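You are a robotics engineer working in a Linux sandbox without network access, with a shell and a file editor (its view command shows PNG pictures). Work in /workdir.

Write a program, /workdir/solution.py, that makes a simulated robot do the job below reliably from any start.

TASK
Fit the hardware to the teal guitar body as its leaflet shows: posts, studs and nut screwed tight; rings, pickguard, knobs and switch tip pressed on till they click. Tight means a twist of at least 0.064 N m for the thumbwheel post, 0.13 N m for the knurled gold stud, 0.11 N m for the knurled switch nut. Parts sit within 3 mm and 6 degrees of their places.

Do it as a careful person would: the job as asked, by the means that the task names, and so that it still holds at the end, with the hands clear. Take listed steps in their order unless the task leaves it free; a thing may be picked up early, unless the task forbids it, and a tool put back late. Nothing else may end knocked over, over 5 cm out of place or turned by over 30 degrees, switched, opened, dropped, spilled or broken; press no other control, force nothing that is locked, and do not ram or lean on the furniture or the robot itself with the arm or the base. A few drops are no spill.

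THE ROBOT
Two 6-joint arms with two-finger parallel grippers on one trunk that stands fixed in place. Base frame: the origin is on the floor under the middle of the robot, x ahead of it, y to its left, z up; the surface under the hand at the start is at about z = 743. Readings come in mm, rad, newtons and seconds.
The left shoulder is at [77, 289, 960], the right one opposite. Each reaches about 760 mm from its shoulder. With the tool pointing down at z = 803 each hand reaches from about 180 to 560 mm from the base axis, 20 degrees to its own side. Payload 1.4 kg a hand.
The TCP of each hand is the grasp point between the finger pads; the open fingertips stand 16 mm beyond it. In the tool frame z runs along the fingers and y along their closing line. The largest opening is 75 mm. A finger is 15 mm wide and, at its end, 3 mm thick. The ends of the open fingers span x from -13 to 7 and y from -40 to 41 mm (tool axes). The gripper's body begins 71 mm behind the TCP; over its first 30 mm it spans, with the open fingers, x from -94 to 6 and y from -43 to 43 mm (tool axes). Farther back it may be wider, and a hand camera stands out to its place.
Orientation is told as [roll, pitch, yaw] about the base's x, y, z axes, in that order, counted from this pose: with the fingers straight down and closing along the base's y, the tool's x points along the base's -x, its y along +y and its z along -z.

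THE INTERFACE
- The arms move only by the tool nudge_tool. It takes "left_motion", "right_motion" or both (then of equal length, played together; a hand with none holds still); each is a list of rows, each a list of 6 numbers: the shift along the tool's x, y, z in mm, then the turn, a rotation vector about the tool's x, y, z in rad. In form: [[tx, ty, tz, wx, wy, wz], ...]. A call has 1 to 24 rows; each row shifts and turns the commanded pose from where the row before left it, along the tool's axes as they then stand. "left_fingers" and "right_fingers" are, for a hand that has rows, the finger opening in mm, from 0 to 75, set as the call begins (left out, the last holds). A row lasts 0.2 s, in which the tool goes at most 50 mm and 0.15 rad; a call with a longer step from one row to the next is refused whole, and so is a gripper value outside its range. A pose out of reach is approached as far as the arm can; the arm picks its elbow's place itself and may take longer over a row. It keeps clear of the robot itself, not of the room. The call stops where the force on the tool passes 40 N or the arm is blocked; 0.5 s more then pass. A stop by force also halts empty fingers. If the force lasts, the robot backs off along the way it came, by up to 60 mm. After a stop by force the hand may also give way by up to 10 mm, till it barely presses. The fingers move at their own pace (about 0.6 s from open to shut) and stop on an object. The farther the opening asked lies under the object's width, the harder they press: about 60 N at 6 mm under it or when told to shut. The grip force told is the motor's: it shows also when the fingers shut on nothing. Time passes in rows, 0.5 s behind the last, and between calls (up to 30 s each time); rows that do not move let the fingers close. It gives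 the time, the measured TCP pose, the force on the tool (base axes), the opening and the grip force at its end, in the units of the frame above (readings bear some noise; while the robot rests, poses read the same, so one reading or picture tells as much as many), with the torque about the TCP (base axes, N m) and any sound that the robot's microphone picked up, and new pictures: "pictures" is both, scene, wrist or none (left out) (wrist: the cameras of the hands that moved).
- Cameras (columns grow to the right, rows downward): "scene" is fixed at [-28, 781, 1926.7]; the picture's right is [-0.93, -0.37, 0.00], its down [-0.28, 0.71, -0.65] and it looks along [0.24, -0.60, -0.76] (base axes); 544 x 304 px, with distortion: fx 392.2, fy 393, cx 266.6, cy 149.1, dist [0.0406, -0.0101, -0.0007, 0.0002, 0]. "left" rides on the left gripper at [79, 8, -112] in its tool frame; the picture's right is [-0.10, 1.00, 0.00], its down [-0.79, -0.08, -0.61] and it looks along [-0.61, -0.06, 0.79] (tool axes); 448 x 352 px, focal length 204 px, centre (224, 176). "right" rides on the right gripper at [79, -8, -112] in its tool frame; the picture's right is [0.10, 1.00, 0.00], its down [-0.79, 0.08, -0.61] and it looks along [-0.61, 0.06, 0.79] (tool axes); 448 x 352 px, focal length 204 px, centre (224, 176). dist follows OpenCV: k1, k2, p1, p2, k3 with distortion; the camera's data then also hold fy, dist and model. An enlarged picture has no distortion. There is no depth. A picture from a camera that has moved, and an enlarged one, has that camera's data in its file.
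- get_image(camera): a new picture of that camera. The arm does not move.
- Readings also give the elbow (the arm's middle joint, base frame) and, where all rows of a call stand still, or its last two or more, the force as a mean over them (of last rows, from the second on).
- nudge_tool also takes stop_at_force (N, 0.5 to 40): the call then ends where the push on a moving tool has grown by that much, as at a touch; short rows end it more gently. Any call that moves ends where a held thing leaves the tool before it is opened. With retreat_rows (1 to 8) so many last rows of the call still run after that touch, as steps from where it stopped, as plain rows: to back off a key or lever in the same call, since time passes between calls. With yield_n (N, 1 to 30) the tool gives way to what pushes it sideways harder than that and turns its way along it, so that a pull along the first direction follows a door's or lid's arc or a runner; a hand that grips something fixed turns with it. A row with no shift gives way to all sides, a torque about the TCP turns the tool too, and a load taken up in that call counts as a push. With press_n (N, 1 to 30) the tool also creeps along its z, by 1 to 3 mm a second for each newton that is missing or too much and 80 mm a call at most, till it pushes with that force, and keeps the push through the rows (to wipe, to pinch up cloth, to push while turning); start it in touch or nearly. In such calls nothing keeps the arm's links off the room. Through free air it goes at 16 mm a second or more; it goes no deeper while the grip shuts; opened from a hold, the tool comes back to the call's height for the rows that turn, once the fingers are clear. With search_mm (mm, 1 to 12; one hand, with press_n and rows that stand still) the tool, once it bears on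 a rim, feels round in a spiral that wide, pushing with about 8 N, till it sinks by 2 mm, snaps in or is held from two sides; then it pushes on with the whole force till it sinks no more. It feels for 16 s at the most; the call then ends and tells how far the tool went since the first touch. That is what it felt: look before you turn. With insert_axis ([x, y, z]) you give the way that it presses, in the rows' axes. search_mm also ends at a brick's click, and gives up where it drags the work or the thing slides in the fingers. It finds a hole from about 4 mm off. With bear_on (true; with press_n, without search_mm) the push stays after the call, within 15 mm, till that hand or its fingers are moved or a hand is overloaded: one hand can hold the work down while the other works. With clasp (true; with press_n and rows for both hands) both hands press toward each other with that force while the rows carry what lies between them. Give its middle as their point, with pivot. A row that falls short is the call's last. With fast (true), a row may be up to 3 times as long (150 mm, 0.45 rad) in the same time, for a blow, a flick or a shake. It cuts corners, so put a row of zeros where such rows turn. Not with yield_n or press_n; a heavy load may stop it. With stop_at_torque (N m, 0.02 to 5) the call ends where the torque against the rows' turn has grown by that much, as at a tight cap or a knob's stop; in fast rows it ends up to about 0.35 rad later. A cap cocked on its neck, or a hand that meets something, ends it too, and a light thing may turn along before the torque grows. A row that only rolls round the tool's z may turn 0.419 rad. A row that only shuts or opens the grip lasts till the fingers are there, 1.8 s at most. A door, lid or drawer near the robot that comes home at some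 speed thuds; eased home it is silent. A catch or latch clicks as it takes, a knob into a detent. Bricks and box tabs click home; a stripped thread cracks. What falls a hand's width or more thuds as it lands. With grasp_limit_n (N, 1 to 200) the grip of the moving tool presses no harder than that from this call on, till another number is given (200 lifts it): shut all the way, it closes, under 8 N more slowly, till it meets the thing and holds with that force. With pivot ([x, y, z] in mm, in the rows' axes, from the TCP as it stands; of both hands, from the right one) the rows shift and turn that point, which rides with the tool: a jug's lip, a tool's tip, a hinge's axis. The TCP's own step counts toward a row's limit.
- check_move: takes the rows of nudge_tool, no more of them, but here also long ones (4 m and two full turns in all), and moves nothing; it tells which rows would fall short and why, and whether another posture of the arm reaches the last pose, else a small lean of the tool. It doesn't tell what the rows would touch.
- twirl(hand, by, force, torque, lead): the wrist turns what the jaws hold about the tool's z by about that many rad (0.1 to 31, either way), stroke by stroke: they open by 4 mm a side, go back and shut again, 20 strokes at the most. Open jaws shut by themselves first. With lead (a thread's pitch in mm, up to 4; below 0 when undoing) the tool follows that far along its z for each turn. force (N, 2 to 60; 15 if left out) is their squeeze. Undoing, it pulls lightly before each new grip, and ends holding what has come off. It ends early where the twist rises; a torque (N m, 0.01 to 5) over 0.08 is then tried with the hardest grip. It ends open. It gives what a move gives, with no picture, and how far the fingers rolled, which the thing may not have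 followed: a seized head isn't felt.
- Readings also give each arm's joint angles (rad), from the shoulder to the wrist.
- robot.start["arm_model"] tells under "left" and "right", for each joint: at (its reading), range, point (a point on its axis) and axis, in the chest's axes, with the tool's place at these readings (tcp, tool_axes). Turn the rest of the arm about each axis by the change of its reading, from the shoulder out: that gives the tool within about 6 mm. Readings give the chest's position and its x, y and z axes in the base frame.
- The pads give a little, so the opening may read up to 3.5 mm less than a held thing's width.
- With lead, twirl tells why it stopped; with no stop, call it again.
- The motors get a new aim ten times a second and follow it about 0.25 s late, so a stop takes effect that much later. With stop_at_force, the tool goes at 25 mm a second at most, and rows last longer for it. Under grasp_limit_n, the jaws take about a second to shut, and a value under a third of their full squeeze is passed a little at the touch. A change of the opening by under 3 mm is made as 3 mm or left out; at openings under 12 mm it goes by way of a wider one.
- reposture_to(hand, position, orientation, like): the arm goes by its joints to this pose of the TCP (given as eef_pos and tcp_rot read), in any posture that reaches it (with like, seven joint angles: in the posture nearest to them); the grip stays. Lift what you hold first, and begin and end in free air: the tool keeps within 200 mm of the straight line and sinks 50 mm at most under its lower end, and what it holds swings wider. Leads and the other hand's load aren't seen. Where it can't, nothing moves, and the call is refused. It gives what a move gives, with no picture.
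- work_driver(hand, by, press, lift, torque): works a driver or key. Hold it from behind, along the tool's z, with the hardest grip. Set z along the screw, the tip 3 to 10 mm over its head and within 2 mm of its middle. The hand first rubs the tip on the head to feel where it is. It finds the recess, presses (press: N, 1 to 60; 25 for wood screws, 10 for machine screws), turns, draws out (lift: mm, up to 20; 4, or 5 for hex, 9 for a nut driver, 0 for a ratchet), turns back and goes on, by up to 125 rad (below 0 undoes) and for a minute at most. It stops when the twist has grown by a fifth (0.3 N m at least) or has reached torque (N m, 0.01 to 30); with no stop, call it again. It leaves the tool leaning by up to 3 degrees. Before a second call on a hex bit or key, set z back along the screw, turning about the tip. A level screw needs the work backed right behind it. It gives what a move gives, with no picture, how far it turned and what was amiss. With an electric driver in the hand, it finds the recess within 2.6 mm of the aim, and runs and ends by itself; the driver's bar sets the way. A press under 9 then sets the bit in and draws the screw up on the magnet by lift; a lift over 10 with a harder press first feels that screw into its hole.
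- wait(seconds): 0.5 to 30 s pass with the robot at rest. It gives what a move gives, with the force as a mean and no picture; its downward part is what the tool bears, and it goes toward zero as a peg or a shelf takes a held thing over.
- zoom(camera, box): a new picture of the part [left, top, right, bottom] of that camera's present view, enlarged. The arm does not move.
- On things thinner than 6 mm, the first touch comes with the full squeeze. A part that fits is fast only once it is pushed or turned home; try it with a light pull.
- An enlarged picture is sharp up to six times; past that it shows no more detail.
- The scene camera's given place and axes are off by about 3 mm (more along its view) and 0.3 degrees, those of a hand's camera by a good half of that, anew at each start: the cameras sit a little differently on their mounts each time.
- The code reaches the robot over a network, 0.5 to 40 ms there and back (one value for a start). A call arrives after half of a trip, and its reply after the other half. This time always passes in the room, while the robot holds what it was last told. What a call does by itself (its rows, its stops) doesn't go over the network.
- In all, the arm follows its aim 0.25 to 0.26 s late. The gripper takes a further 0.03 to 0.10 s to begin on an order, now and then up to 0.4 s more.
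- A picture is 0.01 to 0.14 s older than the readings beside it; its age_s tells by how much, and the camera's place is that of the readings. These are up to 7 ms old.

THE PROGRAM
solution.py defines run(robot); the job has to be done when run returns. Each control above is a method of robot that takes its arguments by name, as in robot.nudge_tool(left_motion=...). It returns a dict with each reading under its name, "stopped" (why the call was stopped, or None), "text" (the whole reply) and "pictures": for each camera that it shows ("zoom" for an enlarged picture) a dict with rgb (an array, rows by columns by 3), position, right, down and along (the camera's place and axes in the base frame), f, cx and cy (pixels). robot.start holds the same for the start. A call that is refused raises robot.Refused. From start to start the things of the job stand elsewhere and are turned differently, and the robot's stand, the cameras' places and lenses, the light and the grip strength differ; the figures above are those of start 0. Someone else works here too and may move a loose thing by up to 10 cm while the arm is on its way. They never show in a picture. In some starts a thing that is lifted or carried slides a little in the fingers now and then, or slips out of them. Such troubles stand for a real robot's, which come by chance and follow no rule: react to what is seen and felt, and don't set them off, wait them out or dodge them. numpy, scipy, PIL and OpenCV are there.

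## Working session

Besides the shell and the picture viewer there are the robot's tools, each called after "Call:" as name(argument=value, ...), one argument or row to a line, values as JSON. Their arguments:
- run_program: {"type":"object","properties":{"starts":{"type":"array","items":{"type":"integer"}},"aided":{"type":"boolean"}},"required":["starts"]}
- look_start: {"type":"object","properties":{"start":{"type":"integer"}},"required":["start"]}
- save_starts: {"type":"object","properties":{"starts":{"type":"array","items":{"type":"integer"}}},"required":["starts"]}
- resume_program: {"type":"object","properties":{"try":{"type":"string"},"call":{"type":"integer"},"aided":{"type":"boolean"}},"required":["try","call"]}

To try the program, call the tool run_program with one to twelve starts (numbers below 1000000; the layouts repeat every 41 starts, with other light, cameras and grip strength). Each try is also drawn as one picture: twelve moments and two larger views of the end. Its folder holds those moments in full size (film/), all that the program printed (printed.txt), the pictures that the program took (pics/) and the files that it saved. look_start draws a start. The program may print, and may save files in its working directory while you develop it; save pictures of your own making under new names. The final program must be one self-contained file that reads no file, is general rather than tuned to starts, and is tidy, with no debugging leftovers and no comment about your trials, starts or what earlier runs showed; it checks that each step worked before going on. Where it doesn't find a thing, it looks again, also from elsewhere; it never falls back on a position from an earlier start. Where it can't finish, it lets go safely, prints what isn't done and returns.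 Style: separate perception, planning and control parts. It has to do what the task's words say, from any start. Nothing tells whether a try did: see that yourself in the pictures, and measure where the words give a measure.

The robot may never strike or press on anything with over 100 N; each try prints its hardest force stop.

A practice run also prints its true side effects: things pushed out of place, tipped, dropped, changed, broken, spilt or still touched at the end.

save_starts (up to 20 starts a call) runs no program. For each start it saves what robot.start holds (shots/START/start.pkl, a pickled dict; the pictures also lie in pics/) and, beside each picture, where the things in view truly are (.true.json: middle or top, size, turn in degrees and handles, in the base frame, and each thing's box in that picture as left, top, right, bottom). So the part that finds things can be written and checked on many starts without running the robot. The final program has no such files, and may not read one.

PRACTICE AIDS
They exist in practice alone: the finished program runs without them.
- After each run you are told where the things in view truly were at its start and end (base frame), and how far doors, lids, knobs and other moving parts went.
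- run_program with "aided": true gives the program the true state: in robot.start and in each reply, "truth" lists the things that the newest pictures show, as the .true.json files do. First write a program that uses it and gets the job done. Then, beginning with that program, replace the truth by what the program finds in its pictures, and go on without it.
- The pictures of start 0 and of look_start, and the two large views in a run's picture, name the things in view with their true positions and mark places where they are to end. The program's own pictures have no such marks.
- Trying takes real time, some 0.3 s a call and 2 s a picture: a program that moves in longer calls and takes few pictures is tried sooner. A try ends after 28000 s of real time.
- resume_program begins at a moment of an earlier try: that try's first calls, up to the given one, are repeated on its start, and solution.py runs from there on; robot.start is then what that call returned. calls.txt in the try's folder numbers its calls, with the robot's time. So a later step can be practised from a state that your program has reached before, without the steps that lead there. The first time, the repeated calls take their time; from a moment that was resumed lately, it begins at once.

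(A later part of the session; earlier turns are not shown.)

```bash
cd /workdir && cat src/30_fitting.py | head -c 15000
```

```text
# =====================================================================================================
# PERCEPTION 1: fitting known shapes to the edges in pictures
# =====================================================================================================

CONTRAST = np.array([[0.25, 0.3, 0.15], [1.1, -1.1, 0.0], [0.4, 0.4, -0.8]], np.float32)


def tones_of(rgb):
    """Logarithmic brightness and hue, in which an edge is as strong in shade as in light."""
    return np.log(rgb + 40) @ CONTRAST.T


def sample(image, pixels):
    """Bilinear look-up at picture coordinates, in which a pixel's middle lies at a half."""
    grid = (np.asarray(pixels, np.float32) - 0.5).reshape(len(pixels), -1, 2)
    values = cv2.remap(image, grid, None, cv2.INTER_LINEAR, borderMode=cv2.BORDER_REPLICATE)
    return values.reshape(pixels.shape[:-1] + image.shape[2:])


class Picture:
    """A picture with its camera; the camera's x is the picture's right, its y down and its z the view."""

    def __init__(self, rgb, f, centre, camera, hand=()):
        self.rgb, self.f, self.centre, self.camera, self.hand = rgb, f, np.asarray(centre, float), camera, list(hand)
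        self.size = np.array(rgb.shape[1::-1])
        self.eye = origin(camera)

    @cached_property
    def smooth(self):
        return cv2.GaussianBlur(self.rgb.astype(np.float32), (0, 0), 0.7)

    @cached_property
    def tones(self):
        return tones_of(self.smooth)

    @cached_property
    def pyramid(self):
        return [cv2.resize(self.rgb, None, fx=0.5 ** k, fy=0.5 ** k, interpolation=cv2.INTER_AREA) for k in range(4)]

    @cached_property
    def clear(self):
        return self.clear_of(self.hand)

    def without(self, solids, reduction=1):
        """Where the solids are not."""
        mask = np.ones(self.size[::-1] // reduction, np.float32)
        for solid in solids:
            if self.depth(solid.middle) > 0:
                corners = np.int32(np.clip(self.project(solid.corners) / reduction, -3e3, 3e3))
                cv2.fillConvexPoly(mask, cv2.convexHull(corners), 0)
        return mask

    def clear_of(self, solids):
        """Where the solids are surely not, at a quarter of the size."""
        return cv2.erode(self.without(solids, 4), None, iterations=1 + int(self.f / 200))

    def depth(self, points):
        return (points - self.eye) @ self.camera[:3, 2]

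    def project(self, points):
        local = (points - self.eye) @ self.camera[:3, :3]
        return self.centre + self.f * local[..., :2] / np.maximum(local[..., 2:], 1e-3)

    def rays(self, pixels):
        flat = (np.asarray(pixels, float) - self.centre) / self.f
        return flat @ self.camera[:3, :2].T + self.camera[:3, 2]

    def on_level(self, pixels, z):
        rays = self.rays(pixels)
        return self.eye + rays * (z - self.eye[2]) / np.minimum(rays[..., 2:], -1e-3)

    def shows(self, points, margin=3):
        pixels = self.project(points)
        return ((pixels > margin) & (pixels < self.size - margin)).all(-1)

    def restaged(self, camera, middle, half, per_px):
        """What a camera in the same place, turned another way, shows of so many mm round a point."""
        size = 2 * np.int32(np.ones(2) * half / per_px)
        local = apply(inverse(camera), middle)
        view = Picture(np.zeros((*size[::-1], 0)), local[2] / per_px, size / 2 - local[:2] / per_px, camera, self.hand)
        points = self.eye + view.rays(np.dstack(np.meshgrid(*[np.arange(n) + 0.5 for n in size])))
        pixels = np.clip(self.project(points), -1e4, 1e4)
        level = int(np.clip(np.log2(self.f / max(self.depth(middle), 50) * per_px) + 0.3, 0, 3))
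        view.rgb = sample(self.pyramid[level], pixels / 2 ** level)
        view.filled = self.shows(points, 0) & (sample(self.clear, pixels / 4) > 0.5)
        return view

    def from_above(self, middle, half, per_px):
        return self.restaged(shift(self.eye) @ np.diag([1.0, -1, -1, 1]), middle, half, per_px)

    def toward(self, middle, half, per_px):
        camera = turn_about(self.eye, swing(self.camera[:3, 2], middle - self.eye)) @ self.camera
        return self.restaged(camera, middle, half, per_px)

    def across(self, points, tangents):
        """Where edge points lie in the picture, and the directions across the edges there."""
        pixels = self.project(points)
        return pixels, unit(self.project(points + 0.1 * tangents) - pixels) @ [[0, -1], [1, 0]]


def pieced_together(whole, tiles):
    """One picture from enlarged parts of a view, each brought to the exposure of the whole."""
    zoom = tiles[0].f / whole.f
    low = max((tile.size[1] - tile.centre[1]) / zoom for tile in tiles) + whole.centre[1]
    size = int(whole.size[0] * zoom) // 8 * 8, int(low * zoom) // 8 * 8
    canvas = cv2.resize(whole.rgb, None, fx=zoom, fy=zoom)[:size[1], :size[0]].copy()
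    for tile in tiles:
        scale = zoom * whole.f / tile.f
        place = np.c_[scale * np.eye(2), zoom * whole.centre - scale * tile.centre + (scale - 1) / 2]
        under = cv2.warpAffine(canvas, place, tuple(tile.size.tolist()), flags=cv2.WARP_INVERSE_MAP)
        gain = np.median((under[::6, ::6] + 1.0) / (tile.rgb[::6, ::6] + 1.0), axis=(0, 1))
        cv2.warpAffine(np.uint8(np.clip(tile.rgb * gain, 0, 255)), place, size, canvas, borderMode=cv2.BORDER_TRANSPARENT)
    return Picture(canvas, zoom * whole.f, zoom * whole.centre, whole.camera, whole.hand)


class Sighting:
    """A fitted pose, the share of its outline that the pictures confirm, and how much of it was in view (mm)."""

    def __init__(self, pose, matches=None, agreement=None):
        self.pose, self.matches, self.agreement = pose, matches, agreement
        self.support = float(np.average(agreement, weights=matches.span)) if matches else 0.0
        self.seen = float(matches.sizes.sum()) if matches else 0.0

    def evidence(self, eye):
        """By how many mm the confirmed outline outweighs the rest; edges that the eye sees as one count once."""
        if not self.matches:
            return -np.inf
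        sights = self.matches.points - eye
        points = unit(sights) * np.linalg.norm(sights, axis=1).mean()
        spans = self.matches.span / np.linalg.norm(self.matches.slopes, axis=1)
        crowding = np.exp(-cdist(points, points, "sqeuclidean")) @ spans / np.sqrt(np.pi)
        return float((self.agreement - 0.5) @ (spans / np.maximum(crowding, 1)))


def edge_candidates(picture, pixels, normals, brighter, reach):
    """Offsets and strengths of the strongest steps in tone along each normal."""
    steps = np.arange(-reach - 2, reach + 3, dtype=float)
    line = pixels[:, None] + steps[None, :, None] * normals[:, None]
    along = (normals @ [[0, 1], [-1, 0]])[:, None]
    left, middle, right = (sample(picture.smooth, line + k * along) for k in (-1.5, 0, 1.5))
    profile = (left + middle + right) / 3
    tones = tones_of(profile)
    slope = np.linalg.norm((profile[:, 2:] - profile[:, :-2]) @ CONTRAST.T * [2.5, 1, 1], axis=2)
    contrast = np.linalg.norm(tones[:, 3:-1] - tones[:, 1:-3], axis=2)
    askew = np.linalg.norm(tones_of(right) - tones_of(left), axis=2)[:, 2:-2] / 1.5
    before, here, after = slope[:, :-2], slope[:, 1:-1], slope[:, 2:]
    strength = np.where((here >= before) & (here > after), np.maximum(contrast - askew, 0), 0)
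    strength[brighter[:, None] * (tones[:, 3:-1, 0] - tones[:, 1:-3, 0]) < 0] = 0
    offset = steps[2:-2] + np.clip(0.5 * (before - after) / np.minimum(before - 2 * here + after, -1e-6), -0.5, 0.5)
    best = np.argsort(-strength, axis=1)[:, :4]
    return np.take_along_axis(offset, best, 1), np.take_along_axis(strength, best, 1)


class Matches:
    """The visible edge points of a shape, each with the picture edges found near it."""

    def __init__(self, shape, pose, pictures, screens, reach):
        parts = []
        for picture in pictures:
            points, tangents, sizes, brighter = shape.outline_from(pose, picture.eye, [*screens, *picture.hand], picture.shows)
            if len(points):
                pixels, normals = picture.across(points, tangents)
                scale = picture.f / picture.depth(points)
                axes = picture.camera[:3, :3]
                slopes = (normals @ axes[:, :2].T - np.outer(((pixels - picture.centre) * normals).sum(1) / picture.f,
                                                             axes[:, 2])) * scale[:, None]
                span = np.linalg.norm(picture.project(points + sizes[:, None] * tangents) - pixels, axis=1)
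                candidates = edge_candidates(picture, pixels, normals, brighter, reach)
                parts.append((points, slopes, np.minimum(span, 6), sizes, *candidates))
        self.count = sum(len(p[0]) for p in parts)
        if self.count:
            self.points, self.slopes, self.span, self.sizes, self.offsets, strengths = map(np.concatenate, zip(*parts))
            self.trust = strengths ** 3 / (strengths ** 3 + 0.035 ** 3)
            self.appeal = self.trust * np.minimum(strengths, 0.3) ** 0.5

    def choose(self, moved, width):
        """For edge points moved so far across (px): the offsets of their likeliest edges, and how well those fit."""
        near = 1 / (1 + ((self.offsets - moved[:, None]) / width) ** 2) ** 2
        pick = np.arange(self.count), np.argmax(self.appeal * np.sqrt(near), axis=1)
        return self.offsets[pick], (self.trust * near)[pick]


def fit(shape, pose, pictures, screens=(), loose=(5.0, 0.1), reaches=(8, 4, 3), anchor=None, pivot=None):
    """Refine a pose on the pictures' edges.

    loose tells how far the pose may be off the anchor (itself, unless given): mm and rad, as one figure
    each or per base axis, or else a 6 x 6 information matrix. Turns are about the pivot.
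    """
    anchor = pose if anchor is None else anchor
    pivot = shape.middle if pivot is None else pivot
    prior = loose if len(loose) == 6 else np.diag(np.r_[np.ones(3) * loose[0], np.ones(3) * loose[1]] ** -2)
    for reach in reaches:
        matches = Matches(shape, pose, pictures, screens, reach)
        if matches.count < 8:
            return Sighting(pose)
        centre = apply(pose, pivot)
        jacobian = np.c_[matches.slopes, np.cross(matches.points - centre, matches.slopes)]
        astray = np.r_[centre - apply(anchor, pivot), rotvec(pose @ inverse(anchor))]
        step = np.zeros(6)
        for width in np.geomspace(reach, max(1.2, reach / 4), 5):
            offsets, weights = matches.choose(jacobian @ step, width)
            weighted = jacobian.T * weights * matches.span / 3 * (1.2 / width) ** 3
            information = weighted @ jacobian + prior
            step = np.linalg.solve(information, weighted @ offsets - prior @ astray)
        pose = shift(step[:3]) @ turn_about(centre, step[3:]) @ pose
    return Sighting(pose, matches, matches.choose(jacobian @ step, 2.2)[1])


class EdgeField:
    """How much edge of each direction a picture has near each place, at a reduced scale."""

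    def __init__(self, picture, scale):
        self.picture, self.scale = picture, min(scale, 1.0)
        tones = cv2.resize(picture.tones, None, fx=self.scale, fy=self.scale, interpolation=cv2.INTER_AREA)
        gx, gy = (cv2.Scharr(tones, cv2.CV_32F, *d, scale=1 / 16) for d in ((1, 0), (0, 1)))
        xx, xy, yy = (gx * gx).sum(2), (gx * gy).sum(2), (gy * gy).sum(2)
        power = xx + yy
        self.cos = (xx - yy) / (power + 0.07 ** 2)
        self.sin = 2 * xy / (power + 0.07 ** 2)

    def slide(self, shape, pose, screens, reach, colours=None):
        """Slide a shape across the view, by up to reach (mm), to where it matches best: (score, pose)."""
        picture, screens = self.picture, [*screens, *self.picture.hand]
        points, tangents, sizes, _ = shape.outline_from(pose, picture.eye, screens, lambda p: picture.shows(p, -60))
        if len(points) < 8:
            return -1.0, pose
        pick = np.searchsorted(np.cumsum(sizes), np.linspace(0, sizes.sum(), 152)[1:-1])
        pixels, normals = picture.across(points[pick], tangents[pick])
        per_mm = self.scale * picture.f / np.median(picture.depth(points))
        span = int(reach * per_mm) + 1
        score = (self.gather(self.cos, pixels, normals[:, 0] ** 2 - normals[:, 1] ** 2, span)
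                 + self.gather(self.sin, pixels, 2 * normals[:, 0] * normals[:, 1], span)) / len(pick)
        if colours is not None:
            spots, kinds = shape.patches_from(pose, picture.eye, screens)
            for kind in set(kinds):
                chosen = spots[kinds == kind]
                score += 0.4 * self.gather(colours[..., kind], picture.project(chosen), np.ones(len(chosen)), span) / len(spots)
        offsets = (np.arange(-span, span + 1) / span) ** 2
        score -= 0.03 * (offsets[:, None] + offsets[None])
        row, column = np.unravel_index(np.argmax(score), score.shape)
        return float(score[row, column]), shift(picture.camera[:3, :2] @ [column - span, row - span] / per_mm) @ pose

    def gather(self, image, pixels, weights, span):
        pad = 2 * span + 1
        padded = np.pad(image, pad)
        corner = np.clip(np.floor(pixels * self.scale).astype(int) + pad - span, 0, np.array(padded.shape[::-1]) - pad)
        windows = np.lib.stride_tricks.sliding_window_view(padded, (pad, pad))
        return np.tensordot(weights.astype(np.float32), windows[corner[:, 1], corner[:, 0]], 1)
```

```bash
cd /workdir && cat dev/spy.py dev/steps.py dev/head.txt dev/ed.py dev/m.sh dev/build.py; cat solution.py | tail -12; ls; ls dev | tr '\n' ' ' | head -c 1500
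```

```text
"""dev wrapper: logs calls and pictures of the run into its folder"""
import lib
from lib import *
CAP=[3300]
class Spy:
    def __init__(s,robot):
        s._r=robot;s.start=robot.start;s.Refused=robot.Refused;s.n=0;s.T={};s.t0=time.time();s.last=robot.start;s.t=0;s.truth=robot.start.get('truth')
        s.out=open('notes.txt','w');s.calls=open('calls.pkl','wb');s.pics=open('pics.pkl','wb');s.np=0;lib.SPY=s
    def say(s,*a): print('[%d %.0fs]'%(s.n,s.t),*[round(x,2) if isinstance(x,float) else x for x in a],file=s.out,flush=True)
    def __getattr__(s,name):
        def call(**kw):
            t=time.time();s.n+=1
            if s.n>CAP[0]: raise SystemError('cap')
            try: r=getattr(s._r,name)(**kw)
            except s.Refused as e: s.say('REFUSED',name,e);raise
            dt=time.time()-t;e=s.T.setdefault(name,[0,0]);e[0]+=1;e[1]+=dt;s.last=r;s.t=r.get('t',s.t);s.truth=r.get('truth') or s.truth
            pickle.dump((s.n,name,kw,dt,{k:v for k,v in r.items() if k not in('pictures','text')}),s.calls)
            odd={k:v for k,v in r.items() if not k.startswith(('left_','right_','chest')) and k not in('t','text','pictures','truth','taken') and 'joints allow' not in k and 'f, cx' not in k and 'stops so far' not in k and v is not None}
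            if odd and name!='check_move': s.say('   >>',name,odd)
            return r
        return call
    def done(s):
        s.say('real %.0f cpu %.0f'%(time.time()-s.t0,time.process_time()),{k:(v[0],round(v[1])) for k,v in s.T.items()});s.calls.close();s.pics.close()
def load(f):
    o=[];f=open(f,'rb')
    while 1:
        try:o.append(pickle.load(f))
        except Exception: return o

class _P(pickle.Pickler):
    def persistent_id(s,o): return 'robot' if isinstance(o,Spy) else o.name if isinstance(o,Kind) else None
def checkpoint(R,tag):
    _P(open(f'state_{lib.SPY.n}.pkl','wb')).dump(R);say('CHECKPOINT',tag,lib.SPY.n)
def restore(spy,run,n):
    class U(pickle.Unpickler):
        def persistent_load(s,i): return spy if i=='robot' else KINDS[i]
    R=U(open(f'/workdir/runs/{run}/state_{n}.pkl','rb')).load()
    if spy: spy.n=n
    return R
def truth(name): return [(t['centre'],t.get('tilt'),t.get('yaw'),t['foot_top_z']) for t in lib.SPY.truth or [] if name in t['name']]
from spy import *
def steps(F,I):
    for i in I:
        kind,seat=STEPS[i];say('=====',i,kind.name)
        try: F.do_step(kind,seat)
        except Trouble as e: say('FAILED',e)
        except SystemError: raise
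        except Exception:
            import traceback;say('CRASH',''.join(l for l in traceback.format_exc().splitlines(1) if not l.startswith('    ')));F.free_hands()
        checkpoint(F,'done %d'%i)
def begin(robot):
    F=Fitter(robot);F.surveyor.calibrate();F.surveyor.look_over();checkpoint(F,'surveyed');say('missing',[p.kind.name for p in F.bench.missing]);return F
ST=int(os.getcwd().split('start')[-1]) if 'start' in os.getcwd() else None
def twist_test(F,i,n=16):
    kind,seat=STEPS[i];part=next(p for p in F.bench.parts if p.seat is not None and np.allclose(p.seat,seat))
    sw=best_sweep(F.robot.arms,F.bench,part,seat);arm=sw.arm;h=Hand(F.robot,arm,part);W=np.diag([0.6, 0.6, 0.8, 20, 20, 15])
    F.robot.travel(arm,sw.pose(sw.first,30),sw.opening+10)
    for rise,loose in ((15,4),(1,1),(0,1)):
        h.look(seat,loose);arm.glide(sw.pose(sw.first,rise),6,opening=sw.opening);arm.settle(sw.pose(sw.first,rise),PAD,W,5)
    arm.play([arm.aim],0)
    def tr():
        arm.picture();return min(truth(kind.name.split()[-1]),key=lambda t:length(np.array(t[0])-part.middle))
    say('TW0',tr(),arm.moment,arm.force)
    for yaw in sw.yaw-np.arange(1,n)*0.025:
        h.stroke(sw,yaw,yaw,rest=0,free=False)
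        say('TW',(arm.aim-arm.motors)*1e3,np.degrees(sw.yaw),int(arm.moment[2]*1000),arm.force,tr(),arm.sounds)
    arm.grip=inverse(arm.tool)@part.pose;h.let_go();say('TWend',tr())
import sys; sys.path.insert(0,'/workdir/dev')
from spy import *
import traceback
def run(robot):
    robot=Spy(robot)
    try: work(robot)
    except Exception: say("".join(l for l in traceback.format_exc().splitlines(1) if not l.startswith("    ")))
    finally: robot.done()
import glob
def sub(f,*pairs):
    p=glob.glob(f'/workdir/src/{f}*')[0] if '/' not in f else f;s=open(p).read()
    for a,b in zip(pairs[::2],pairs[1::2]):
        if isinstance(a,tuple):
            i=s.index(a[0]);j=s.index(a[1],i+1) if a[1] else len(s);s=s[:i]+b+s[j:]
        else:
            assert s.count(a)==1,(s.count(a),a);s=s.replace(a,b)
    open(p,'w').write(s)
#!/bin/bash
# m.sh run include-regex [from] [to] [width]
cat /workdir/runs/$1/notes.txt | awk -v a=${3:-0} -v b=${4:-99999} '{n=substr($1,2)+0; if(substr($1,1,1)=="[")m=n; if(m>=a&&m<=b)print}' | grep -E "$2" | sed -E 's/ +/ /g; s/\[ /[/g; s/([0-9]\.[0-9])[0-9]/\1/g; s/\.0\b//g' | cut -c1-${5:-150}
import glob,re,sys
out=[]
for f in sorted(glob.glob('/workdir/src/*.py')):
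    out.append(''.join(l for l in open(f) if not l.rstrip().endswith('#D')).strip('\n'))
s='\n\n\n'.join(out)+'\n'
open(sys.argv[1] if len(sys.argv)>1 else '/workdir/solution.py','w').write(s)
compile(s,'s','exec')
names=set(re.findall(r'^\s*(?:def|class) (\w+)',s,re.M))|set(n for l in re.findall(r'^([A-Z_, ]+) =',s,re.M) for n in re.findall(r'\w+',l))
print(len(s.splitlines()),'lines; unused:',[n for n in names if len(re.findall(r'\b'+n+r'\b',s))<2], 'long:',sum(len(l)>130 for l in s.splitlines()), 'say' in re.findall(r'\b(say|keep)\(',s))
    try: work(robot)
    except Exception: say("".join(l for l in traceback.format_exc().splitlines(1) if not l.startswith("    ")))
    finally: robot.done()
from steps import *
import cProfile
def work(robot):
    p=cProfile.Profile()
    if ST==0: p.enable()
    try:
        F=begin(robot);steps(F,range(20));F.stand_clear()
    finally:
        if ST==0: p.disable();p.dump_stats('prof')
dev
mont.py
pics
runs
shots
solution.py
src
src_bak1
src_bak_ctx5
src_bak_ctx6
src_bak_ctx7
start0
v
C7.pkl D10.pkl D9.pkl Fa.pkl Fb.pkl G7.pkl G8.pkl __pycache__ a0.py ba.py base.py build.py c.py calib.py d1.py d10.py d11.py d12.py d13.py d14.py d15.py d16.py d17.py d18.py d19.py d2.py d20.py d21.py d22.py d23.py d24.py d25.py d26.py d27.py d28.py d29.py d3.py d30.py d31.py d4.py d40.py d41.py d42.py d43.py d44.py d45.py d46.py d47.py d48.py d49.py d5.py d50.py d51.py d52.py d53.py d54.py d6.py d60.py d61.py d62.py d63.py d7.py d71.py d72.py d73.py d8.py d80.py d81.py d82.py d83.py d9.py dims.py e.py e1.py e2.py e3.py e4.py e70.py e71.py e72.py e73.py e74.py e80.py ed.py feet.py finals.py head.txt lib.py m.sh n.sh p.sh pick.py plot.py raw.py selfcol.pkl show.py slides.py spy.py stats.py steps.py tr.py 
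```

```bash
cd /workdir && rm -rf src_bak_ctx8 && cp -r src src_bak_ctx8 && sed -n 1,110p src/10_geometry.py | grep -v '^$' | head -c 4500; cat dev/lib.py | head -c 2500
```

```text
# =====================================================================================================
# GEOMETRY: poses are 4 x 4 matrices in mm; shapes are edge samples, convex solids and coloured patches
# =====================================================================================================
X, Y, Z = np.eye(3)
def unit(v):
    v = np.asarray(v, float)
    return v / (np.linalg.norm(v, axis=-1, keepdims=True) + 1e-12)
def length(v):
    return float(np.linalg.norm(v))
def wrap(angle, period=2 * np.pi):
    return (angle + period / 2) % period - period / 2
def shift(*v):
    pose = np.eye(4)
    pose[:3, 3] = np.hstack(v)
    return pose
def turn(vector):
    pose = np.eye(4)
    pose[:3, :3] = cv2.Rodrigues(np.asarray(vector, float))[0]
    return pose
def turn_about(point, vector):
    return shift(point) @ turn(vector) @ shift(-np.asarray(point))
def rotvec(pose):
    return Rotation.from_matrix(pose[:3, :3]).as_rotvec()
def swing(a, b):
    """The least rotation vector that takes direction a to direction b."""
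    axis = np.cross(unit(a), unit(b))
    return unit(axis) * np.arctan2(length(axis), unit(a) @ unit(b))
def inverse(pose):
    out = np.eye(4)
    out[:3, :3] = pose[:3, :3].T
    out[:3, 3] = -pose[:3, :3].T @ pose[:3, 3]
    return out
def apply(pose, points):
    return np.asarray(points, float) @ pose[:3, :3].T + pose[:3, 3]
def origin(pose):
    return pose[:3, 3].copy()
def heading(pose):
    return float(np.arctan2(pose[1, 0], pose[0, 0]))
def lean(pose):
    return float(np.arccos(np.clip(pose[2, 2], -1, 1)))
def upright(pose):
    return turn_about(origin(pose), swing(pose[:3, 2], Z)) @ pose
def blend(a, b, share):
    pose = turn(share * rotvec(b @ inverse(a))) @ a
    pose[:3, 3] = (1 - share) * a[:3, 3] + share * b[:3, 3]
    return pose
def eased(count):
    """Shares of a way, in a little more than so many steps, that begin and end gently."""
    shares = np.linspace(0, 1, int(count) + 2)[1:]
    return 0.4 * shares + 0.3 * (1 - np.cos(np.pi * shares))
def circle(radius, x=0.0, y=0.0, sides=36, phase=0.0):
    angle = phase + np.arange(sides) * 2 * np.pi / sides
    return np.c_[x + radius * np.cos(angle), y + radius * np.sin(angle)]
def oblong(width, depth, radius=0.01, x=0.0, y=0.0):
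    """A rectangle with rounded corners, anticlockwise."""
    arc = np.linspace(0, np.pi / 2, int(2.5 + radius)) if radius > 0.1 else np.array([np.pi / 4])
    corners = []
    for k, (sx, sy) in enumerate([(1, 1), (-1, 1), (-1, -1), (1, -1)]):
        angle = arc + k * np.pi / 2
        corners.append(np.c_[x + sx * (width / 2 - radius) + radius * np.cos(angle),
                             y + sy * (depth / 2 - radius) + radius * np.sin(angle)])
    return np.vstack(corners)
def inside(polygon, point):
    """Signed distance of a point from a polygon's rim, positive within."""
    return cv2.pointPolygonTest(np.asarray(polygon, np.float32)[:, :2].copy(), (float(point[0]), float(point[1])), True)
class Solid:
    """The convex hull of some points."""
    def __init__(self, corners, planes=None):
import glob,sys,os
for _f in sorted(glob.glob(os.environ.get('SRC','/workdir/src')+'/*.py')):
    exec(compile(open(_f).read(),_f,'exec'),globals())
import pickle,time,json
np.set_printoptions(precision=2,suppress=True,linewidth=200)
cv2.setNumThreads(1)
def topic(p):
    c=np.eye(4);c[:3,:3]=Rotation.from_matrix(np.stack([p['right'],p['down'],p['along']],1)).as_matrix();c[:3,3]=p['position']
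    return Picture(p['rgb'],p['f'],(p['cx'],p['cy']),c)
def draw(pic,items,screens=(),k=1,crop=None,flip=True):
    im=cv2.resize(pic.rgb[...,::-1],None,fx=k,fy=k,interpolation=cv2.INTER_CUBIC)
    U=[]
    for n,(sh,pose) in enumerate(items):
        P,T,S,*_=sh.outline_from(pose,pic.eye,[*screens,*pic.hand],pic.shows)
        if not len(P): continue
        a=pic.project(P-T*S[:,None]*.25)*k-.5;b=pic.project(P+T*S[:,None]*.25)*k-.5;U.append(a)
        for u,v in zip(a,b): cv2.line(im,tuple(map(int,u*16)),tuple(map(int,v*16)),[(0,0,255),(255,0,255),(255,0,0)][n%3],1,cv2.LINE_AA,4)
    if crop and U:
        c=(U[0].min(0)+U[0].max(0))/2;im=cv2.getRectSubPix(im,crop,(float(int(c[0])),float(int(c[1]))))
    return np.ascontiguousarray(im[::-1,::-1] if flip else im)
SPY=None
def say(*a):
    a=[round(float(x),2) if isinstance(x,(float,np.floating)) else x for x in a]
    SPY.say(*a) if SPY else print(*a)
def pack(p): return (cv2.imencode('.jpg',p.rgb[...,::-1],[1,97,cv2.IMWRITE_JPEG_SAMPLING_FACTOR,0x111111])[1],p.f,p.centre,p.camera,[s.corners for s in p.hand])
def unpack(t): return Picture(np.ascontiguousarray(cv2.imdecode(t[0],1)[...,::-1]),*t[1:4],[Solid(c) for c in t[4]])
def keep(tag,p,**kw):
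    if SPY: pickle.dump(dict(tag=tag,n=SPY.n,pic=pack(p),**kw),SPY.pics);SPY.pics.flush()
KINDS={k.name:k for k,_ in STEPS}
def six(T): return np.r_[origin(T),np.degrees(rotvec(T))]
job_run=run;del run
```

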